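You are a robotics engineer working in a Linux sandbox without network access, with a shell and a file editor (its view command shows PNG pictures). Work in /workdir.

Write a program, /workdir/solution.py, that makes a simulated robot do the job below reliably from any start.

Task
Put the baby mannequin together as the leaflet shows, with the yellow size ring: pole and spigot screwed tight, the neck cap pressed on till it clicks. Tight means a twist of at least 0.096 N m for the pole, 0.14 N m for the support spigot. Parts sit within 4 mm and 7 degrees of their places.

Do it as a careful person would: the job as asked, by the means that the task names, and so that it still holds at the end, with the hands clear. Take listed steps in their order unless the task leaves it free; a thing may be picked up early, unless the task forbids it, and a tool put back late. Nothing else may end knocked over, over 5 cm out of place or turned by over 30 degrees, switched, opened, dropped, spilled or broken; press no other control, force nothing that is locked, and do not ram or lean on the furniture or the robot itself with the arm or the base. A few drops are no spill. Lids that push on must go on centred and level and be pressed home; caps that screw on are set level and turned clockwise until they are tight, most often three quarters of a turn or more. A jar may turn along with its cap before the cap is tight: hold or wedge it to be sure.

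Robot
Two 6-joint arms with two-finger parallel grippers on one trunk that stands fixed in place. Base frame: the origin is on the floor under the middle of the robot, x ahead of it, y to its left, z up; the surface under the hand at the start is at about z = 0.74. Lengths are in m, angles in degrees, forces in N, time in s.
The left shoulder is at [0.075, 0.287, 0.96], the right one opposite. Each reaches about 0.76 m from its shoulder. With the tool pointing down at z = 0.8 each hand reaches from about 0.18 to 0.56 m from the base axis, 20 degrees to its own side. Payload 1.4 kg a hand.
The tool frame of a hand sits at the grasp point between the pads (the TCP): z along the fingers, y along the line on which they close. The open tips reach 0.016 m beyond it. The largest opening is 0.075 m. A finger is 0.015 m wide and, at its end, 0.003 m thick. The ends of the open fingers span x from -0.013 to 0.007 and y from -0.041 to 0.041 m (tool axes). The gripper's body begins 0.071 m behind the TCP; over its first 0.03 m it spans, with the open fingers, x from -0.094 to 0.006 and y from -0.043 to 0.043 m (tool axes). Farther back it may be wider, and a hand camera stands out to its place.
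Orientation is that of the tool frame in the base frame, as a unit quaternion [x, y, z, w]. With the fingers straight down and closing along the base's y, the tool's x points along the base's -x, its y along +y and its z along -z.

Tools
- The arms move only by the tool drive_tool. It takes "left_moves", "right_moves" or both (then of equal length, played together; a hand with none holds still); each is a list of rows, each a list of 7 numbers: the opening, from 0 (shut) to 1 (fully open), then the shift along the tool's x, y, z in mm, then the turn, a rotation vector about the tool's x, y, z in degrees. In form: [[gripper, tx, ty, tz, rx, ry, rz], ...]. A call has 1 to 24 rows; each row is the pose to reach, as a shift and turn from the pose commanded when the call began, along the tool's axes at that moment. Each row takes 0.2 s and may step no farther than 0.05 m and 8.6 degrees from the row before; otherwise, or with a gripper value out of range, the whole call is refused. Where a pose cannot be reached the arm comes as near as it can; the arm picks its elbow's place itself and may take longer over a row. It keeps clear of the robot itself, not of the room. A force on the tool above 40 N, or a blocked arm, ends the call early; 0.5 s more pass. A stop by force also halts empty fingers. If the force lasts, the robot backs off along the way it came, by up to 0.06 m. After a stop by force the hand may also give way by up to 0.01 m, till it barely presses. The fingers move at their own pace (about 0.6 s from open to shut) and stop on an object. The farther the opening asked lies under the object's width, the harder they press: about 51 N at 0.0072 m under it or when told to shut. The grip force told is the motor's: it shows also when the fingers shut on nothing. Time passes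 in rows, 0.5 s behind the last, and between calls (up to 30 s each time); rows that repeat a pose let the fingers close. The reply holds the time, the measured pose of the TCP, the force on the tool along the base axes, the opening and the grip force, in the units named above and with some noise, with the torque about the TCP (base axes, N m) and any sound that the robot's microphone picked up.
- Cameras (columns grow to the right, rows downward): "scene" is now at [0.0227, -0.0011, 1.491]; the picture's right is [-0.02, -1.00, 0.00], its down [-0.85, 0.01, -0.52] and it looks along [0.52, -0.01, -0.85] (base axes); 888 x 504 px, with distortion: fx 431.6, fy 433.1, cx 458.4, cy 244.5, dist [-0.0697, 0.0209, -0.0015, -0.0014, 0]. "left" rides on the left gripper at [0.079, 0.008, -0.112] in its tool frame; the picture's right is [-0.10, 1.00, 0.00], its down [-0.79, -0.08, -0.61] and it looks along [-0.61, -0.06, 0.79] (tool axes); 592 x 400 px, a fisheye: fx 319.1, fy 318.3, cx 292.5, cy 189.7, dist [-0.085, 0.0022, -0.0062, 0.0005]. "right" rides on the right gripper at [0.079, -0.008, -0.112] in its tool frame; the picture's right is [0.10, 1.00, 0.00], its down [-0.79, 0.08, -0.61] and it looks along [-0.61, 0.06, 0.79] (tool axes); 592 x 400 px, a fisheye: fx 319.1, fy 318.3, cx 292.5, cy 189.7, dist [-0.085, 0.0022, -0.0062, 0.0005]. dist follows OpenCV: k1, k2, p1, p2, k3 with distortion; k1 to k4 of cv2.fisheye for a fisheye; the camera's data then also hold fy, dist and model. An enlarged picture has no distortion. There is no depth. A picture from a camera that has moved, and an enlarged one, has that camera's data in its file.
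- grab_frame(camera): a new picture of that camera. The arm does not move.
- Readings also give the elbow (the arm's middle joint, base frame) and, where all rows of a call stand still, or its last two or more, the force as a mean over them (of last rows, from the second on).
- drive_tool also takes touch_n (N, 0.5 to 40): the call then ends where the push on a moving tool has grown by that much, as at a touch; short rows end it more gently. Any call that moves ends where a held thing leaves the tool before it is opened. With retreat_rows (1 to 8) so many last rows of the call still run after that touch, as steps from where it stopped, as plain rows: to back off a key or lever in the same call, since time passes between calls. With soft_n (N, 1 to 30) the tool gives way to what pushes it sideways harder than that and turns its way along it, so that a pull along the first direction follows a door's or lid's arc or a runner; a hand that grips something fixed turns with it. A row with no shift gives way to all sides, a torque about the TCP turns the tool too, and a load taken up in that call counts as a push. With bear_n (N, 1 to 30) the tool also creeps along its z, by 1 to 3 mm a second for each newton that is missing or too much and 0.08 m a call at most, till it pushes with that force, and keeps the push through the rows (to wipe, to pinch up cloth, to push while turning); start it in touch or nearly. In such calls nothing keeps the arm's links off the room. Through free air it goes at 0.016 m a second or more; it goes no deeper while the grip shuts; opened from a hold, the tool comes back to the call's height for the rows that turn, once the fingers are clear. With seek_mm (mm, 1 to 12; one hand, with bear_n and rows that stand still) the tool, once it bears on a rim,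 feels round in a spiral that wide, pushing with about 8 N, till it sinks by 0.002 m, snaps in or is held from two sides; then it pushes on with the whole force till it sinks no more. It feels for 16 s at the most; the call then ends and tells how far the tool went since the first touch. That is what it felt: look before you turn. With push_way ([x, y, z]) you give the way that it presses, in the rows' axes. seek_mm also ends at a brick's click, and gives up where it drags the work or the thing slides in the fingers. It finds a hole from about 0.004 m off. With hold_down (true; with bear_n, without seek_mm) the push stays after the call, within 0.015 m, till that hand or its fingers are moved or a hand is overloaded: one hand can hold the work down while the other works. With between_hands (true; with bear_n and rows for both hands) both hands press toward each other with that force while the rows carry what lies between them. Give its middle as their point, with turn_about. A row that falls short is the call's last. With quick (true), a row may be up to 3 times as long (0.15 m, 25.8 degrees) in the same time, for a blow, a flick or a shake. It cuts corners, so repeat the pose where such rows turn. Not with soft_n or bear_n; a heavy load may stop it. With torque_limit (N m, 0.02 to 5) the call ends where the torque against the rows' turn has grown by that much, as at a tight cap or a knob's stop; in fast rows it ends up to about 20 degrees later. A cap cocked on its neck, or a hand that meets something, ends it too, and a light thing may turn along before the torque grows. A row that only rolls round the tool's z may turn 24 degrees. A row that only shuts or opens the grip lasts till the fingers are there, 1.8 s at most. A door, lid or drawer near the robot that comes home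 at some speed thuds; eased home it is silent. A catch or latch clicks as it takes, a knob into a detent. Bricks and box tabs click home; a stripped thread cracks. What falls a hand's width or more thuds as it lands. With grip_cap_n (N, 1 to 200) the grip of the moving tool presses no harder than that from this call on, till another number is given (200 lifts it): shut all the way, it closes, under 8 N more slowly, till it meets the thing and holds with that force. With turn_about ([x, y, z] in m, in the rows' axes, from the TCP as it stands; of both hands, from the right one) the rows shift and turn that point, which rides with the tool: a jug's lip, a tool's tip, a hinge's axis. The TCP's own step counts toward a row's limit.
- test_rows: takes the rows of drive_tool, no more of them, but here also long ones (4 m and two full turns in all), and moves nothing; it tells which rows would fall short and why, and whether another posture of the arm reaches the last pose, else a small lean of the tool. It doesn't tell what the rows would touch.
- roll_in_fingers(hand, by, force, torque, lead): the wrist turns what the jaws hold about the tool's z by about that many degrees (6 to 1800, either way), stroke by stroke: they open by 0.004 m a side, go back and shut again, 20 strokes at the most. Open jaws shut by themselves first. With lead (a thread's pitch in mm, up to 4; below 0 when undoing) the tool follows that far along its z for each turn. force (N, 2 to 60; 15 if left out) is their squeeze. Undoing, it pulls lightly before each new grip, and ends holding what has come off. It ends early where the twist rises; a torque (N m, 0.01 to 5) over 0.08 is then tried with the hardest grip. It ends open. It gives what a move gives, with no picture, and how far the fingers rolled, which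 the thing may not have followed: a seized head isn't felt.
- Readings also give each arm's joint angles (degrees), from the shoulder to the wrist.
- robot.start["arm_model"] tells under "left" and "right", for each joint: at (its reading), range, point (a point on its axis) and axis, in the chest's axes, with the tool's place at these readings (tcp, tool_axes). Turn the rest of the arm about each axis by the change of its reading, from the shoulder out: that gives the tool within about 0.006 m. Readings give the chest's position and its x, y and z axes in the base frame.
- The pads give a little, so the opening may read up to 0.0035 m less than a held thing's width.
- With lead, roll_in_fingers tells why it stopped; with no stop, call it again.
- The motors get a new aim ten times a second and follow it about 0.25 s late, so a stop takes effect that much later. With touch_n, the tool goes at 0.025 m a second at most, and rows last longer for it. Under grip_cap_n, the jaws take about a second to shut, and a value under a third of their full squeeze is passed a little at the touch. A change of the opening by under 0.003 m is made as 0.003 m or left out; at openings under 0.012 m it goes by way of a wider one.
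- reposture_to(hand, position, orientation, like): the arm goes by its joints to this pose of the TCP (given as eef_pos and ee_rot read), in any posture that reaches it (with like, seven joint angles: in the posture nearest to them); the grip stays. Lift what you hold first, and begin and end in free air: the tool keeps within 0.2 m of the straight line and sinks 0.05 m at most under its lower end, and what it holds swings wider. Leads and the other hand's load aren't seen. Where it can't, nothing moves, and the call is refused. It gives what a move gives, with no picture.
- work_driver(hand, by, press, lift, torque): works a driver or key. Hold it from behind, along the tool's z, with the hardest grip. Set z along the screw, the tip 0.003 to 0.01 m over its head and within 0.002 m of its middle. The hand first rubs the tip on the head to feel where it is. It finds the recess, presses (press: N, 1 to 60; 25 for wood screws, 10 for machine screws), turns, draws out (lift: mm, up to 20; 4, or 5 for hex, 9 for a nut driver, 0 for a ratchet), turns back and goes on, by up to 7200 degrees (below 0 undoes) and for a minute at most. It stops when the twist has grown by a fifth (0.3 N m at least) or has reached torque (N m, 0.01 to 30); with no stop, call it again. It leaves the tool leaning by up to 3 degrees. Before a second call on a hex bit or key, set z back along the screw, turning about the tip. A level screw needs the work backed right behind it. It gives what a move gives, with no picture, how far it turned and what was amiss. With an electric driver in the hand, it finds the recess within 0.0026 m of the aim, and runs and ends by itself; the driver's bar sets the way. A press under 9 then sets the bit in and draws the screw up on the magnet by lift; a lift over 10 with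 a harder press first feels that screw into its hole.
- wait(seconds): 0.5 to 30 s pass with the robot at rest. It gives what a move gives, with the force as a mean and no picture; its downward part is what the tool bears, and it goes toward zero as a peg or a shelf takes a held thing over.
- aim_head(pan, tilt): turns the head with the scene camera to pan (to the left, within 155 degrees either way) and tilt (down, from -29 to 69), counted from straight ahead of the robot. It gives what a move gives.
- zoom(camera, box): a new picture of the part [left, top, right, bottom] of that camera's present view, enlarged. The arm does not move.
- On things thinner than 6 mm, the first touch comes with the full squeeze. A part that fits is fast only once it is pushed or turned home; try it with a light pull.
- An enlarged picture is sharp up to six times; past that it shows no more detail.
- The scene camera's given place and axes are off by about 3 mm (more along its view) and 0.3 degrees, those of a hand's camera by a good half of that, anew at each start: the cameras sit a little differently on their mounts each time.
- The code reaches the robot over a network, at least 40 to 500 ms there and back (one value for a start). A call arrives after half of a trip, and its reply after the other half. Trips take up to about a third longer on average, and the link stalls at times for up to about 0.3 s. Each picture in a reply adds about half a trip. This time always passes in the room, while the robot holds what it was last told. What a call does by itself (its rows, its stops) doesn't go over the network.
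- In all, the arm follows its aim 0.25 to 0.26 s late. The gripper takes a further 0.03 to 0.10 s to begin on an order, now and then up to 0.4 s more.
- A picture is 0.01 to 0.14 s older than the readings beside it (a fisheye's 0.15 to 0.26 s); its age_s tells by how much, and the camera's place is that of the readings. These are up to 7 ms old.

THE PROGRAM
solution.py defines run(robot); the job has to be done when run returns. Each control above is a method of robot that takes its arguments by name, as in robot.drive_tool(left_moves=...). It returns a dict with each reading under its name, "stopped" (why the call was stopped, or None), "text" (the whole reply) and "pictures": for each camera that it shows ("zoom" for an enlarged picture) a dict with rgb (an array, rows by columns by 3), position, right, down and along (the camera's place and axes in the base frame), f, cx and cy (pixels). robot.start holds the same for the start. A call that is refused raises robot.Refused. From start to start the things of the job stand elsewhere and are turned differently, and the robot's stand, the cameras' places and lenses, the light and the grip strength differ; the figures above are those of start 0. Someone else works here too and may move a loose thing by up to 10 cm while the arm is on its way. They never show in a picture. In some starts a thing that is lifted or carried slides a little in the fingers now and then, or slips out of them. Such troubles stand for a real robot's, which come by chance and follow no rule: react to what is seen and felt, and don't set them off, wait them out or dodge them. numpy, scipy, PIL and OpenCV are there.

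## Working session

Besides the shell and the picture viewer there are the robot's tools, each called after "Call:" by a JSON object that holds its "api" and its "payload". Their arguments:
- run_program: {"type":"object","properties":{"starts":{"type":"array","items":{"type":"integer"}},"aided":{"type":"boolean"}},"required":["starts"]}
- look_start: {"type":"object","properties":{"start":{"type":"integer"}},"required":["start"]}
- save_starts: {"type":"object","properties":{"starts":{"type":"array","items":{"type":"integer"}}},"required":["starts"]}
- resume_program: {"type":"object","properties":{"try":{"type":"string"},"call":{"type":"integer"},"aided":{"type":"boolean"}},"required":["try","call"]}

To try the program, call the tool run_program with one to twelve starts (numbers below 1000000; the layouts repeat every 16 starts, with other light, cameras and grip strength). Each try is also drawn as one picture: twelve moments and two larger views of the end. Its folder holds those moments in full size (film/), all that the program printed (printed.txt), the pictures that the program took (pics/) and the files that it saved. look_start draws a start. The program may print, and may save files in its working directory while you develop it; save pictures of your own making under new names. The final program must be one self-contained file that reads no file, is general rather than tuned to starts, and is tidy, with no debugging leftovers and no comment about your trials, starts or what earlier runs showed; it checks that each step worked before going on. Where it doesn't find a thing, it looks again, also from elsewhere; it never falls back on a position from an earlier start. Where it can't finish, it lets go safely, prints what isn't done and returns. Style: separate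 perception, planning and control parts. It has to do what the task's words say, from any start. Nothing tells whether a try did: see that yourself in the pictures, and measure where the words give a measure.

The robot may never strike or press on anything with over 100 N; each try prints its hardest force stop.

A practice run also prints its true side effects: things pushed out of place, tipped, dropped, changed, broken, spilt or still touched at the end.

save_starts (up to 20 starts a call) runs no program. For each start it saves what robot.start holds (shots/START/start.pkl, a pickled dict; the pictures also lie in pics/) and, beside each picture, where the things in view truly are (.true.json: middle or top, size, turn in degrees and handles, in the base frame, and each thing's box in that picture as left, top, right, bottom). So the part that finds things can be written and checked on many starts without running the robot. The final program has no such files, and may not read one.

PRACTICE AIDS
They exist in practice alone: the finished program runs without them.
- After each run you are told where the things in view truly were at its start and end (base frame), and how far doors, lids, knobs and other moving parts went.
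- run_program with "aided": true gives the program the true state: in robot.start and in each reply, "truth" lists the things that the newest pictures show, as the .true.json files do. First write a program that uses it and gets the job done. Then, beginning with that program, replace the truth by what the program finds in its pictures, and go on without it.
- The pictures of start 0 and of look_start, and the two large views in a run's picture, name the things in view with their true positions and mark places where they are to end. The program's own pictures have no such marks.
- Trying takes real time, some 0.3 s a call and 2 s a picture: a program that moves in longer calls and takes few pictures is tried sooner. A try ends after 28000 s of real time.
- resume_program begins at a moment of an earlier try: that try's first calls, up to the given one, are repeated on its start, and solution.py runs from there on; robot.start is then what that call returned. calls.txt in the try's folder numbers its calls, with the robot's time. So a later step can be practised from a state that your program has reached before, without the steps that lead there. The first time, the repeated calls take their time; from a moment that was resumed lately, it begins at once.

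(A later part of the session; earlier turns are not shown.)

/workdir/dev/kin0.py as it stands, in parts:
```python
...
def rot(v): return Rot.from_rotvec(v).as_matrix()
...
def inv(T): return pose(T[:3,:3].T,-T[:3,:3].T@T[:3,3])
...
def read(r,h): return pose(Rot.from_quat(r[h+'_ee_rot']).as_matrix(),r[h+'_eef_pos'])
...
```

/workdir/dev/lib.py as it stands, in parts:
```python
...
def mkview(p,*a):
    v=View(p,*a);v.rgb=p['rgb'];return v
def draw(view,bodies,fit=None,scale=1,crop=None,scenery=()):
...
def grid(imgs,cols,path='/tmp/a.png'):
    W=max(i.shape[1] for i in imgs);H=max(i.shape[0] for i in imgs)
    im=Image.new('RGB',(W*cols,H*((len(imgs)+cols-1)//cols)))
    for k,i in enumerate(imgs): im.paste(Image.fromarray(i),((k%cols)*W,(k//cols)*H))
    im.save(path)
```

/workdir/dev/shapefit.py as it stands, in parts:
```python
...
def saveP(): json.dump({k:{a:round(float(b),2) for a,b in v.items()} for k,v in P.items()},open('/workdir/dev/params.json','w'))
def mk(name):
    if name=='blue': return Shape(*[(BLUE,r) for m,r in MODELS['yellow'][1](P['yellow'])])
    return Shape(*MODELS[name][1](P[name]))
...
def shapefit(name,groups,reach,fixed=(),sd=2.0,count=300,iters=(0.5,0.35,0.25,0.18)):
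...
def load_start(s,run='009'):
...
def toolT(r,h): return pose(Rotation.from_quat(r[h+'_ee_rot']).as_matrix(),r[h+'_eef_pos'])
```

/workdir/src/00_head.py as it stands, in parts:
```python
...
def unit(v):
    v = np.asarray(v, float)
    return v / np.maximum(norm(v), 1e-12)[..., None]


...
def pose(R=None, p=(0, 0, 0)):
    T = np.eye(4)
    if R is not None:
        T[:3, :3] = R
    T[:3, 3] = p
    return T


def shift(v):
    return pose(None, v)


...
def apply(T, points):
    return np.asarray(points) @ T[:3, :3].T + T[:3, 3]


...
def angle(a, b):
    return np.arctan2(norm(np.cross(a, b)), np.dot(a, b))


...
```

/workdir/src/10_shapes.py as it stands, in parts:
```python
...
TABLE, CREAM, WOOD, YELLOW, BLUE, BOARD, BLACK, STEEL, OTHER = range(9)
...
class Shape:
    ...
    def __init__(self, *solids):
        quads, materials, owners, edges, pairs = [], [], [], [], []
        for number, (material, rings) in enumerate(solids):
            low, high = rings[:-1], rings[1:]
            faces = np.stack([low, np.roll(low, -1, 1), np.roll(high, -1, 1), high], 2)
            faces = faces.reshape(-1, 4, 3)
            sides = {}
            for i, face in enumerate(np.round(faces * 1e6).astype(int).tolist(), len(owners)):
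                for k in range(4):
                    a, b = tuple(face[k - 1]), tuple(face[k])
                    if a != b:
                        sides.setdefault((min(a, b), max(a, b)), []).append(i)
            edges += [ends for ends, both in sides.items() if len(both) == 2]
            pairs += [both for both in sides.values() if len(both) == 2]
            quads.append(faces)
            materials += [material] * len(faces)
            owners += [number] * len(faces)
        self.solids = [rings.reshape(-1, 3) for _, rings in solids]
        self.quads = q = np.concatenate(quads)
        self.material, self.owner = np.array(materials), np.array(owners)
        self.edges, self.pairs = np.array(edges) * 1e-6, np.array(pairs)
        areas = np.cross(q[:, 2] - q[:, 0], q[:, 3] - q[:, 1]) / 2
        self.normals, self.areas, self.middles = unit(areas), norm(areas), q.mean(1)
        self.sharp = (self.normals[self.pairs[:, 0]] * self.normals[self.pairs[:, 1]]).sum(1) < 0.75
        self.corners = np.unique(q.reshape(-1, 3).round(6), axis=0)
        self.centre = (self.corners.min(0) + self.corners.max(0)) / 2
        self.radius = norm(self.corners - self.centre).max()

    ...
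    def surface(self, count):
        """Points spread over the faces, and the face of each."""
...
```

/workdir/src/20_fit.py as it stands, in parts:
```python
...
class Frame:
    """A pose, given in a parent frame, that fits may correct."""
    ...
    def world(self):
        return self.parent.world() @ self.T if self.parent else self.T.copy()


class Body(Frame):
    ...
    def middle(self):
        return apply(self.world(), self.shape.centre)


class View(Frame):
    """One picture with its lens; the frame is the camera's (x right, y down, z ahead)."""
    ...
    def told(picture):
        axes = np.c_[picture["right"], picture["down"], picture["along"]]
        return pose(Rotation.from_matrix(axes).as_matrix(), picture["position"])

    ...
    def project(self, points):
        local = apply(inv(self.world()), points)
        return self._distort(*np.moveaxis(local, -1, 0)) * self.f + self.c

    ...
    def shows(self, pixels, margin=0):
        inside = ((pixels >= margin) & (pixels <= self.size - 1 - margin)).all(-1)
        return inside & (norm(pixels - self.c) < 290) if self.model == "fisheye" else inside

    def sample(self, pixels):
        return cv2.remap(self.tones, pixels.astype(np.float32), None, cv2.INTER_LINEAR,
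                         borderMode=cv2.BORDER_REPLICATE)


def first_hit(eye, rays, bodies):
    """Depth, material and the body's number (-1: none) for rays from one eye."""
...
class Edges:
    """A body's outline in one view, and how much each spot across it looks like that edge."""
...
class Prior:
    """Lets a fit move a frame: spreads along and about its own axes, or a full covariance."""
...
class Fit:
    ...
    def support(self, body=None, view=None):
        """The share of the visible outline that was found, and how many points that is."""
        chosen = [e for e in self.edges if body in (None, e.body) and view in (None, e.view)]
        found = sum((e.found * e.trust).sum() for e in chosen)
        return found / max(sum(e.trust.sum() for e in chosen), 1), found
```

View /tmp/a.png

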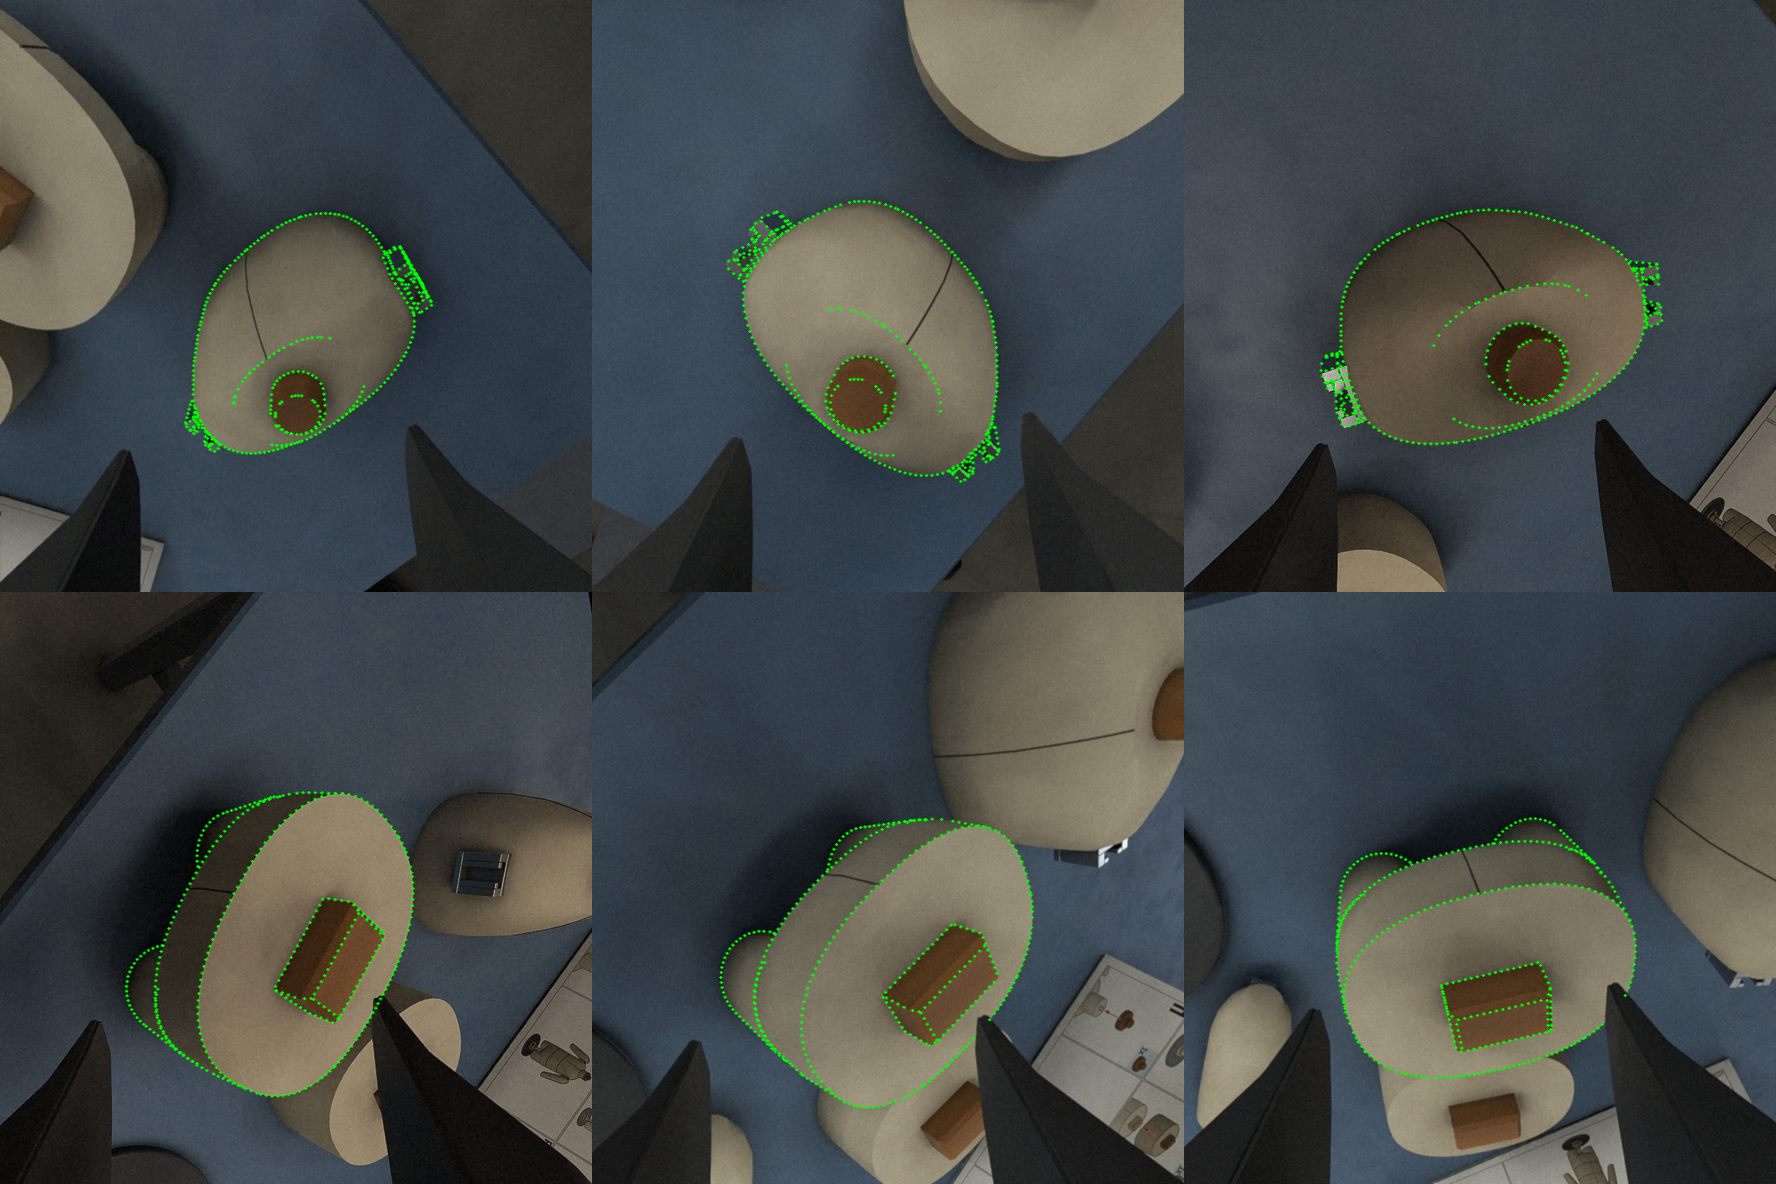

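```bash
cd /workdir; python3 - <<'EOF'
s=open('src/10_shapes.py').read()
s=s.replace("""        self.sharp = (self.normals[self.pairs[:, 0]] * self.normals[self.pairs[:, 1]]).sum(1) < 0.75
""","""        bend = (self.normals[self.pairs[:, 0]] * self.normals[self.pairs[:, 1]]).sum(1)
        self.sharp = bend < np.where(self.material[self.pairs[:, 0]] == CREAM, 0.45, 0.65)
""")
open('src/10_shapes.py','w').write(s)
EOF
cat > dev/world010.py <<'EOF'
exec(open('/workdir/dev/shapefit.py').read())
OUT=pickle.load(open('/workdir/dev/loc010.pkl','rb'));W={};G=mk('grip')
for s in OUT:
    cam,items,d=load_start(s,'010');up=[b for b in items if b.truth['tilt']==0];cam.T=OUT[s]['cam2']
    for b,(n,T) in zip(up,OUT[s]['bodies2']): b.T=T
    hv=[];it=iter(OUT[s]['res2'])
    for (h,q,r,fp,zp,name),x in zip(d['h'],OUT[s]['res']):
        if x[-1]<.62: continue
        T=toolT(r,h);tool=Frame(next(it)[3]);v=mkview(fp,inv(T)@View.told(fp),tool);z=mkview(zp,v.T,tool);v.screens=z.screens=[Body('g',G,np.eye(4),tool)]
        hv.append((tool,v,z,h,q,r))
    W[s]=(cam,items,up,hv)
def seen(b,hv,k=1): return [x[k] for x in hv if x[k].shows(x[k].project(b.middle()),40) and not np.isfinite(first_hit(x[k].eye(),unit(b.middle()-x[k].eye())[None],x[k].screens)[0][0])]
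EOF
cat > /tmp/t.py <<'EOF'
exec(open('/workdir/dev/world010.py').read())
groups={'arm':[],'pole':[],'spigot':[]}
for s,(cam,items,up,hv) in W.items():
  for b in items:
    if b.name not in groups: continue
    c=np.array(b.truth['centre']);vs=[b.view]+seen(b,hv,2);best=[]
    for yaw in np.arange(0,360,30)*DEG:
      for roll in (np.arange(0,360,60)*DEG if b.name=='arm' else [0]):
        R=rot(UP*yaw)@rot(EY*np.pi/2)@rot(UP*roll)@(rot(EY*13*DEG) if b.name=='arm' else np.eye(3))
        b.T=pose(R,c-R@b.shape.centre)
        w=b.view.project(apply(b.T,b.shape.surface(200)[0]));t=b.view.sample(w[None])[0][:,0];best.append((np.mean(t if b.name=='arm' else np.minimum(t,-.1)),yaw,roll,b.T))
    best.sort(key=lambda x:-x[0]);res=[]
    for _,yaw,roll,T in best[:14 if b.name=='arm' else 4]:
        mid=Frame(T@shift(b.shape.centre));b.parent=mid;b.T=shift(-b.shape.centre)
        f=Fit(vs[:5],[b],[Prior(mid,[.003]*3+[.3]*3)],up,reach=.015 if b.name=='arm' else .008,count=60);res.append((f.support()[0],b.world()));b.parent=None
    res.sort(key=lambda x:-x[0]);b.T=res[0][1];print(s,b.name,len(vs),b.truth['tilt'],np.degrees(angle(b.T[:3,2],UP)),np.round([r[0] for r in res[:4]],2))
    groups[b.name].append((vs,b,[Prior(b,[.005]*3+[.1]*3)],up))
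for reach in(.008,.005,.003,.002,.0015):
    r=shapefit('arm',groups['arm'],reach,['tl'] if reach>.004 else [],sd=1.5,count=300,iters=(.4,.25))
print(r)
for n in('pole','spigot'):
  for reach in(.0015,.001): r=shapefit(n,groups[n],reach,['top'],sd=.5,count=300,iters=(.4,.25))
  print(r)
sh=mk('arm');print(sh.corners.min(0),sh.corners.max(0))
saveP();pickle.dump({n:[b.T for _,b,_,_ in g] for n,g in groups.items()},open('dev/lying010.pkl','wb'))
ims=[]
for vs,b,_,up in groups['arm']:
    c=sorted(vs[1:],key=lambda v:-Edges(v,b,up,.002,300).count);ims+=[draw(v,[b],scenery=up,crop=(440,440),scale=1 if v is b.view else 1.5) for v in [vs[0]]+c[:1]]
for n in('pole','spigot'):
    vs,b,_,up=groups[n][0];c=sorted(vs[1:],key=lambda v:-Edges(v,b,up,.002,300).count);ims+=[draw(v,[b],scenery=up,crop=(440,440),scale=2) for v in [vs[0]]+c[:1]]
grid(ims,4)
EOF
export OMP_NUM_THREADS=1 OPENBLAS_NUM_THREADS=1; time python3 /tmp/t.py
```

```text
Traceback (most recent call last):
  File "/tmp/t.py", line 1, in <module>
    exec(open('/workdir/dev/world010.py').read())
    ~~~~^^^^^^^^^^^^^^^^^^^^^^^^^^^^^^^^^^^^^^^^^
  File "<string>", line 1, in <module>
  File "<string>", line 36, in <module>
KeyError: 'grip'

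real	0m0.538s
user	0m0.394s
sys	0m0.089s
```

View /tmp/a.png

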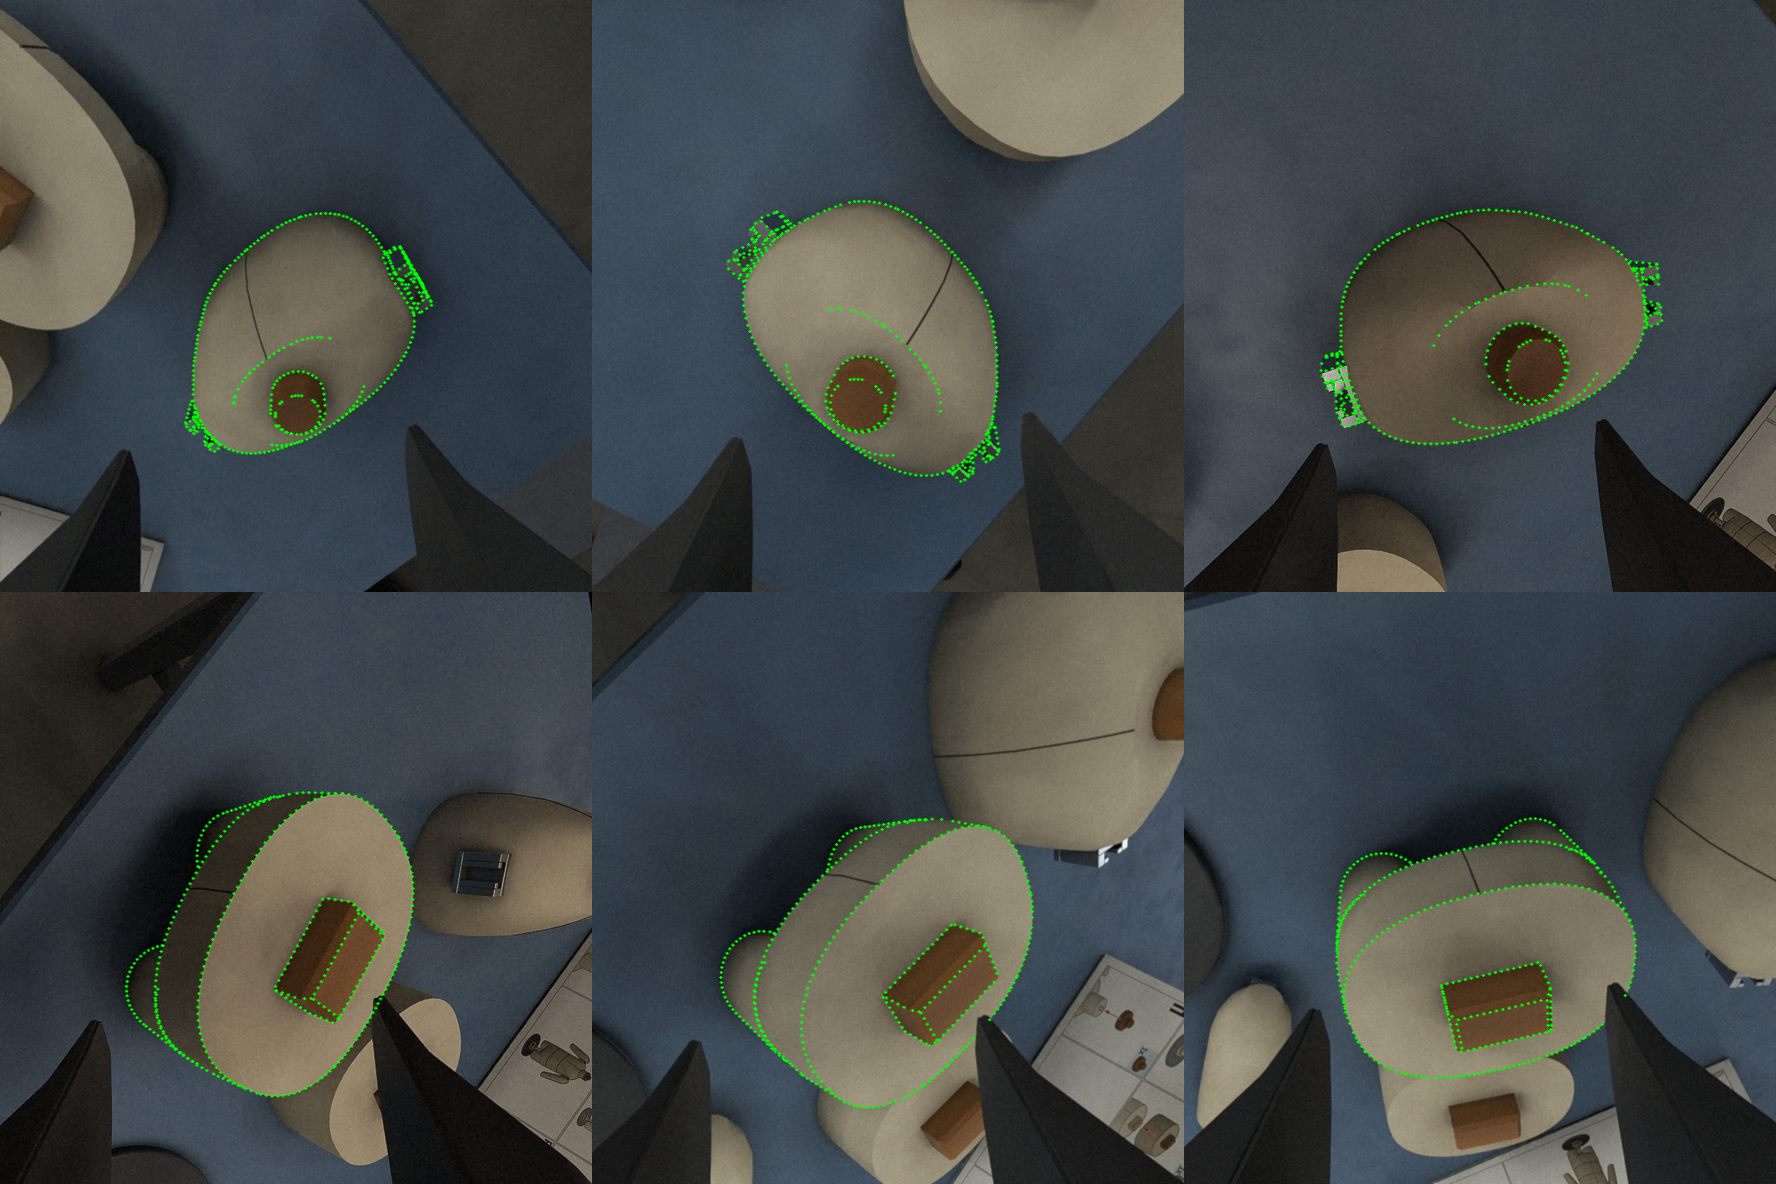

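```bash
cd /workdir; ls; ls src dev runs; wc -l src/* dev/*.py
```

```text
dev
pics
runs
shots
solution.py
src
start0
dev:
cams009.pkl
errfit.py
kin0.py
lib.py
loc010.pkl
mont.py
params.json
shapefit.py
world010.py

runs:
002_start5
003_start5
004_start0
005_start0
005_start3
006_start0
007_start0
009_start0
009_start1
009_start13
009_start2
009_start3
009_start8
010_start16
010_start21

src:
00_head.py
10_shapes.py
20_fit.py
   98 src/00_head.py
  112 src/10_shapes.py
  250 src/20_fit.py
   39 dev/errfit.py
   70 dev/kin0.py
   27 dev/lib.py
   16 dev/mont.py
   99 dev/shapefit.py
   12 dev/world010.py
  723 total
```

```bash
cd /workdir; cat src/00_head.py src/10_shapes.py
```

```text
"""Puts the baby mannequin together as its leaflet shows."""
import itertools

import cv2
import numpy as np
from scipy.spatial import cKDTree
from scipy.spatial.transform import Rotation

TABLE_Z = 0.74
MM = 0.001
DEG = np.pi / 180
EX, EY, UP = np.eye(3)
HANDS = ("left", "right")


class Trouble(Exception):
    """A step did not work out."""


# ======================================================================================
# Geometry
# ======================================================================================

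def norm(v, axis=-1):
    return np.linalg.norm(v, axis=axis)


def unit(v):
    v = np.asarray(v, float)
    return v / np.maximum(norm(v), 1e-12)[..., None]


def rot(vector):
    return cv2.Rodrigues(np.asarray(vector, float))[0]


def rotvec(R):
    return Rotation.from_matrix(R).as_rotvec()


def pose(R=None, p=(0, 0, 0)):
    T = np.eye(4)
    if R is not None:
        T[:3, :3] = R
    T[:3, 3] = p
    return T


def shift(v):
    return pose(None, v)


def turn(vector, about=(0, 0, 0)):
    R = rot(vector)
    return pose(R, about - R @ about)


def inv(T):
    return pose(T[:3, :3].T, -T[:3, :3].T @ T[:3, 3])


def apply(T, points):
    return np.asarray(points) @ T[:3, :3].T + T[:3, 3]


def twist(T):
    return np.r_[T[:3, 3], rotvec(T[:3, :3])]


def untwist(v):
    return pose(rot(v[3:]), v[:3])


def angle(a, b):
    return np.arctan2(norm(np.cross(a, b)), np.dot(a, b))


def swing(a, b):
    """The rotation vector of the shortest turn from direction a to direction b."""
    return unit(np.cross(a, b)) * angle(a, b)


def blend(A, B, t):
    R = A[:3, :3] @ rot(t * rotvec(A[:3, :3].T @ B[:3, :3]))
    return pose(R, (1 - t) * A[:3, 3] + t * B[:3, 3])


def heading(azimuth):
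    return np.array([np.cos(azimuth), np.sin(azimuth), 0.0])


def wrap(a, period=2 * np.pi):
    return (a + period / 2) % period - period / 2


def yaw_of(T):
    return np.arctan2(T[1, 0], T[0, 0])


# ======================================================================================
# Shapes of the things (all measures in mm)
# ======================================================================================

TABLE, CREAM, WOOD, YELLOW, BLUE, BOARD, BLACK, STEEL, OTHER = range(9)


def loft(material, sections, sides=32, power=2.0, at=np.eye(4)):
    """A solid through sections (radius, z) or (half length, half width, z), from below."""
    t = np.arange(sides) * 2 * np.pi / sides
    x, y = (np.sign(c) * np.abs(c) ** (2 / power) for c in (np.cos(t), np.sin(t)))
    rings = [np.c_[s[0] * x, s[-2] * y, np.full(sides, s[-1])] for s in sections]
    return material, apply(at, np.array(rings) * MM)


def rod(material, sections, **more):
    """A loft that is closed at both ends."""
    return loft(material, [(0, sections[0][-1]), *sections, (0, sections[-1][-1])], **more)


def block(material, sections, x=0.0, y=0.0, at=np.eye(4)):
    """A solid through rectangular sections (half length, half width, z) round (x, y)."""
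    sections = [(0, 0, sections[0][2]), *sections, (0, 0, sections[-1][2])]
    corners = ((1, 1), (-1, 1), (-1, -1), (1, -1))
    rings = [[(x + i * a, y + j * b, z) for i, j in corners] for a, b, z in sections]
    return material, apply(at, np.array(rings) * MM)


def box(material, xs, ys, zs, at=np.eye(4)):
    a, b = (xs[1] - xs[0]) / 2, (ys[1] - ys[0]) / 2
    return block(material, [(a, b, z) for z in zs], np.mean(xs), np.mean(ys), at)


class Shape:
    """A mesh of four-sided faces that knows its outline from any viewpoint."""

    def __init__(self, *solids):
        quads, materials, owners, edges, pairs = [], [], [], [], []
        for number, (material, rings) in enumerate(solids):
            low, high = rings[:-1], rings[1:]
            faces = np.stack([low, np.roll(low, -1, 1), np.roll(high, -1, 1), high], 2)
            faces = faces.reshape(-1, 4, 3)
            sides = {}
            for i, face in enumerate(np.round(faces * 1e6).astype(int).tolist(), len(owners)):
                for k in range(4):
                    a, b = tuple(face[k - 1]), tuple(face[k])
                    if a != b:
                        sides.setdefault((min(a, b), max(a, b)), []).append(i)
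            edges += [ends for ends, both in sides.items() if len(both) == 2]
            pairs += [both for both in sides.values() if len(both) == 2]
            quads.append(faces)
            materials += [material] * len(faces)
            owners += [number] * len(faces)
        self.solids = [rings.reshape(-1, 3) for _, rings in solids]
        self.quads = q = np.concatenate(quads)
        self.material, self.owner = np.array(materials), np.array(owners)
        self.edges, self.pairs = np.array(edges) * 1e-6, np.array(pairs)
        areas = np.cross(q[:, 2] - q[:, 0], q[:, 3] - q[:, 1]) / 2
        self.normals, self.areas, self.middles = unit(areas), norm(areas), q.mean(1)
        bend = (self.normals[self.pairs[:, 0]] * self.normals[self.pairs[:, 1]]).sum(1)
        self.sharp = bend < np.where(self.material[self.pairs[:, 0]] == CREAM, 0.45, 0.65)
        self.corners = np.unique(q.reshape(-1, 3).round(6), axis=0)
        self.centre = (self.corners.min(0) + self.corners.max(0)) / 2
        self.radius = norm(self.corners - self.centre).max()

    def cast(self, eye, rays):
        """Distance along each unit ray to the first face, and that face (-1: none)."""
        depth, face = np.full(len(rays), np.inf), np.full(len(rays), -1)
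        along = rays @ (self.centre - eye)
        near = np.flatnonzero(norm(self.centre - eye) ** 2 - np.maximum(along, 0) ** 2
                              < self.radius ** 2)
        if len(near):
            height = ((self.middles - eye) * self.normals).sum(1)
            front = np.flatnonzero(height < 0)
            q = self.quads[front] - eye
            walls = np.cross(q, np.roll(q, -1, 1)).astype(np.float32)
            d = rays[near].astype(np.float32)
            inside = d @ walls[:, 0].T <= 1e-10
            for k in (1, 2, 3):
                inside &= d @ walls[:, k].T <= 1e-10
            i, j = np.nonzero(inside)
            i, j = near[i], front[j]
            t = height[j] / np.minimum((rays[i] * self.normals[j]).sum(1), -1e-9)
            order = np.argsort(-t)
            depth[i[order]], face[i[order]] = t[order], j[order]
        return depth, face

    def outline(self, eye, step):
        """Points on the silhouette and the creases, their directions, and which are creases."""
        front = ((eye - self.middles) * self.normals).sum(1) > 0
        a, b = front[self.pairs].T
        chosen = np.flatnonzero((a != b) | (self.sharp & a))
        start, run = self.edges[chosen, 0], np.diff(self.edges[chosen], axis=1)[:, 0]
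        lengths = norm(np.cross(run, unit(start - eye)))
        ends = np.cumsum(lengths)
        marks = np.arange(step / 2, ends[-1], step) if len(ends) else np.zeros(0)
        i = np.searchsorted(ends, marks)
        points = start[i] + run[i] * (1 - (ends[i] - marks) / lengths[i])[:, None]
        return points, unit(run[i]), (a & b)[chosen[i]]

    def surface(self, count):
        """Points spread over the faces, and the face of each."""
        ends = np.cumsum(self.areas)
        faces = np.searchsorted(ends, (np.arange(count) + 0.5) * ends[-1] / count)
        s, t = ((np.arange(count)[:, None] * [0.7549, 0.5698]) % 1).T[:, :, None]
        q = self.quads[faces]
        t = np.where(norm(q[:, 0] - q[:, 1])[:, None] < 1e-9, np.sqrt(t), t)
        t = np.where(norm(q[:, 2] - q[:, 3])[:, None] < 1e-9, 1 - np.sqrt(t), t)
        low, high = q[:, 0] + s * (q[:, 1] - q[:, 0]), q[:, 3] + s * (q[:, 2] - q[:, 3])
        return low + t * (high - low), faces
```

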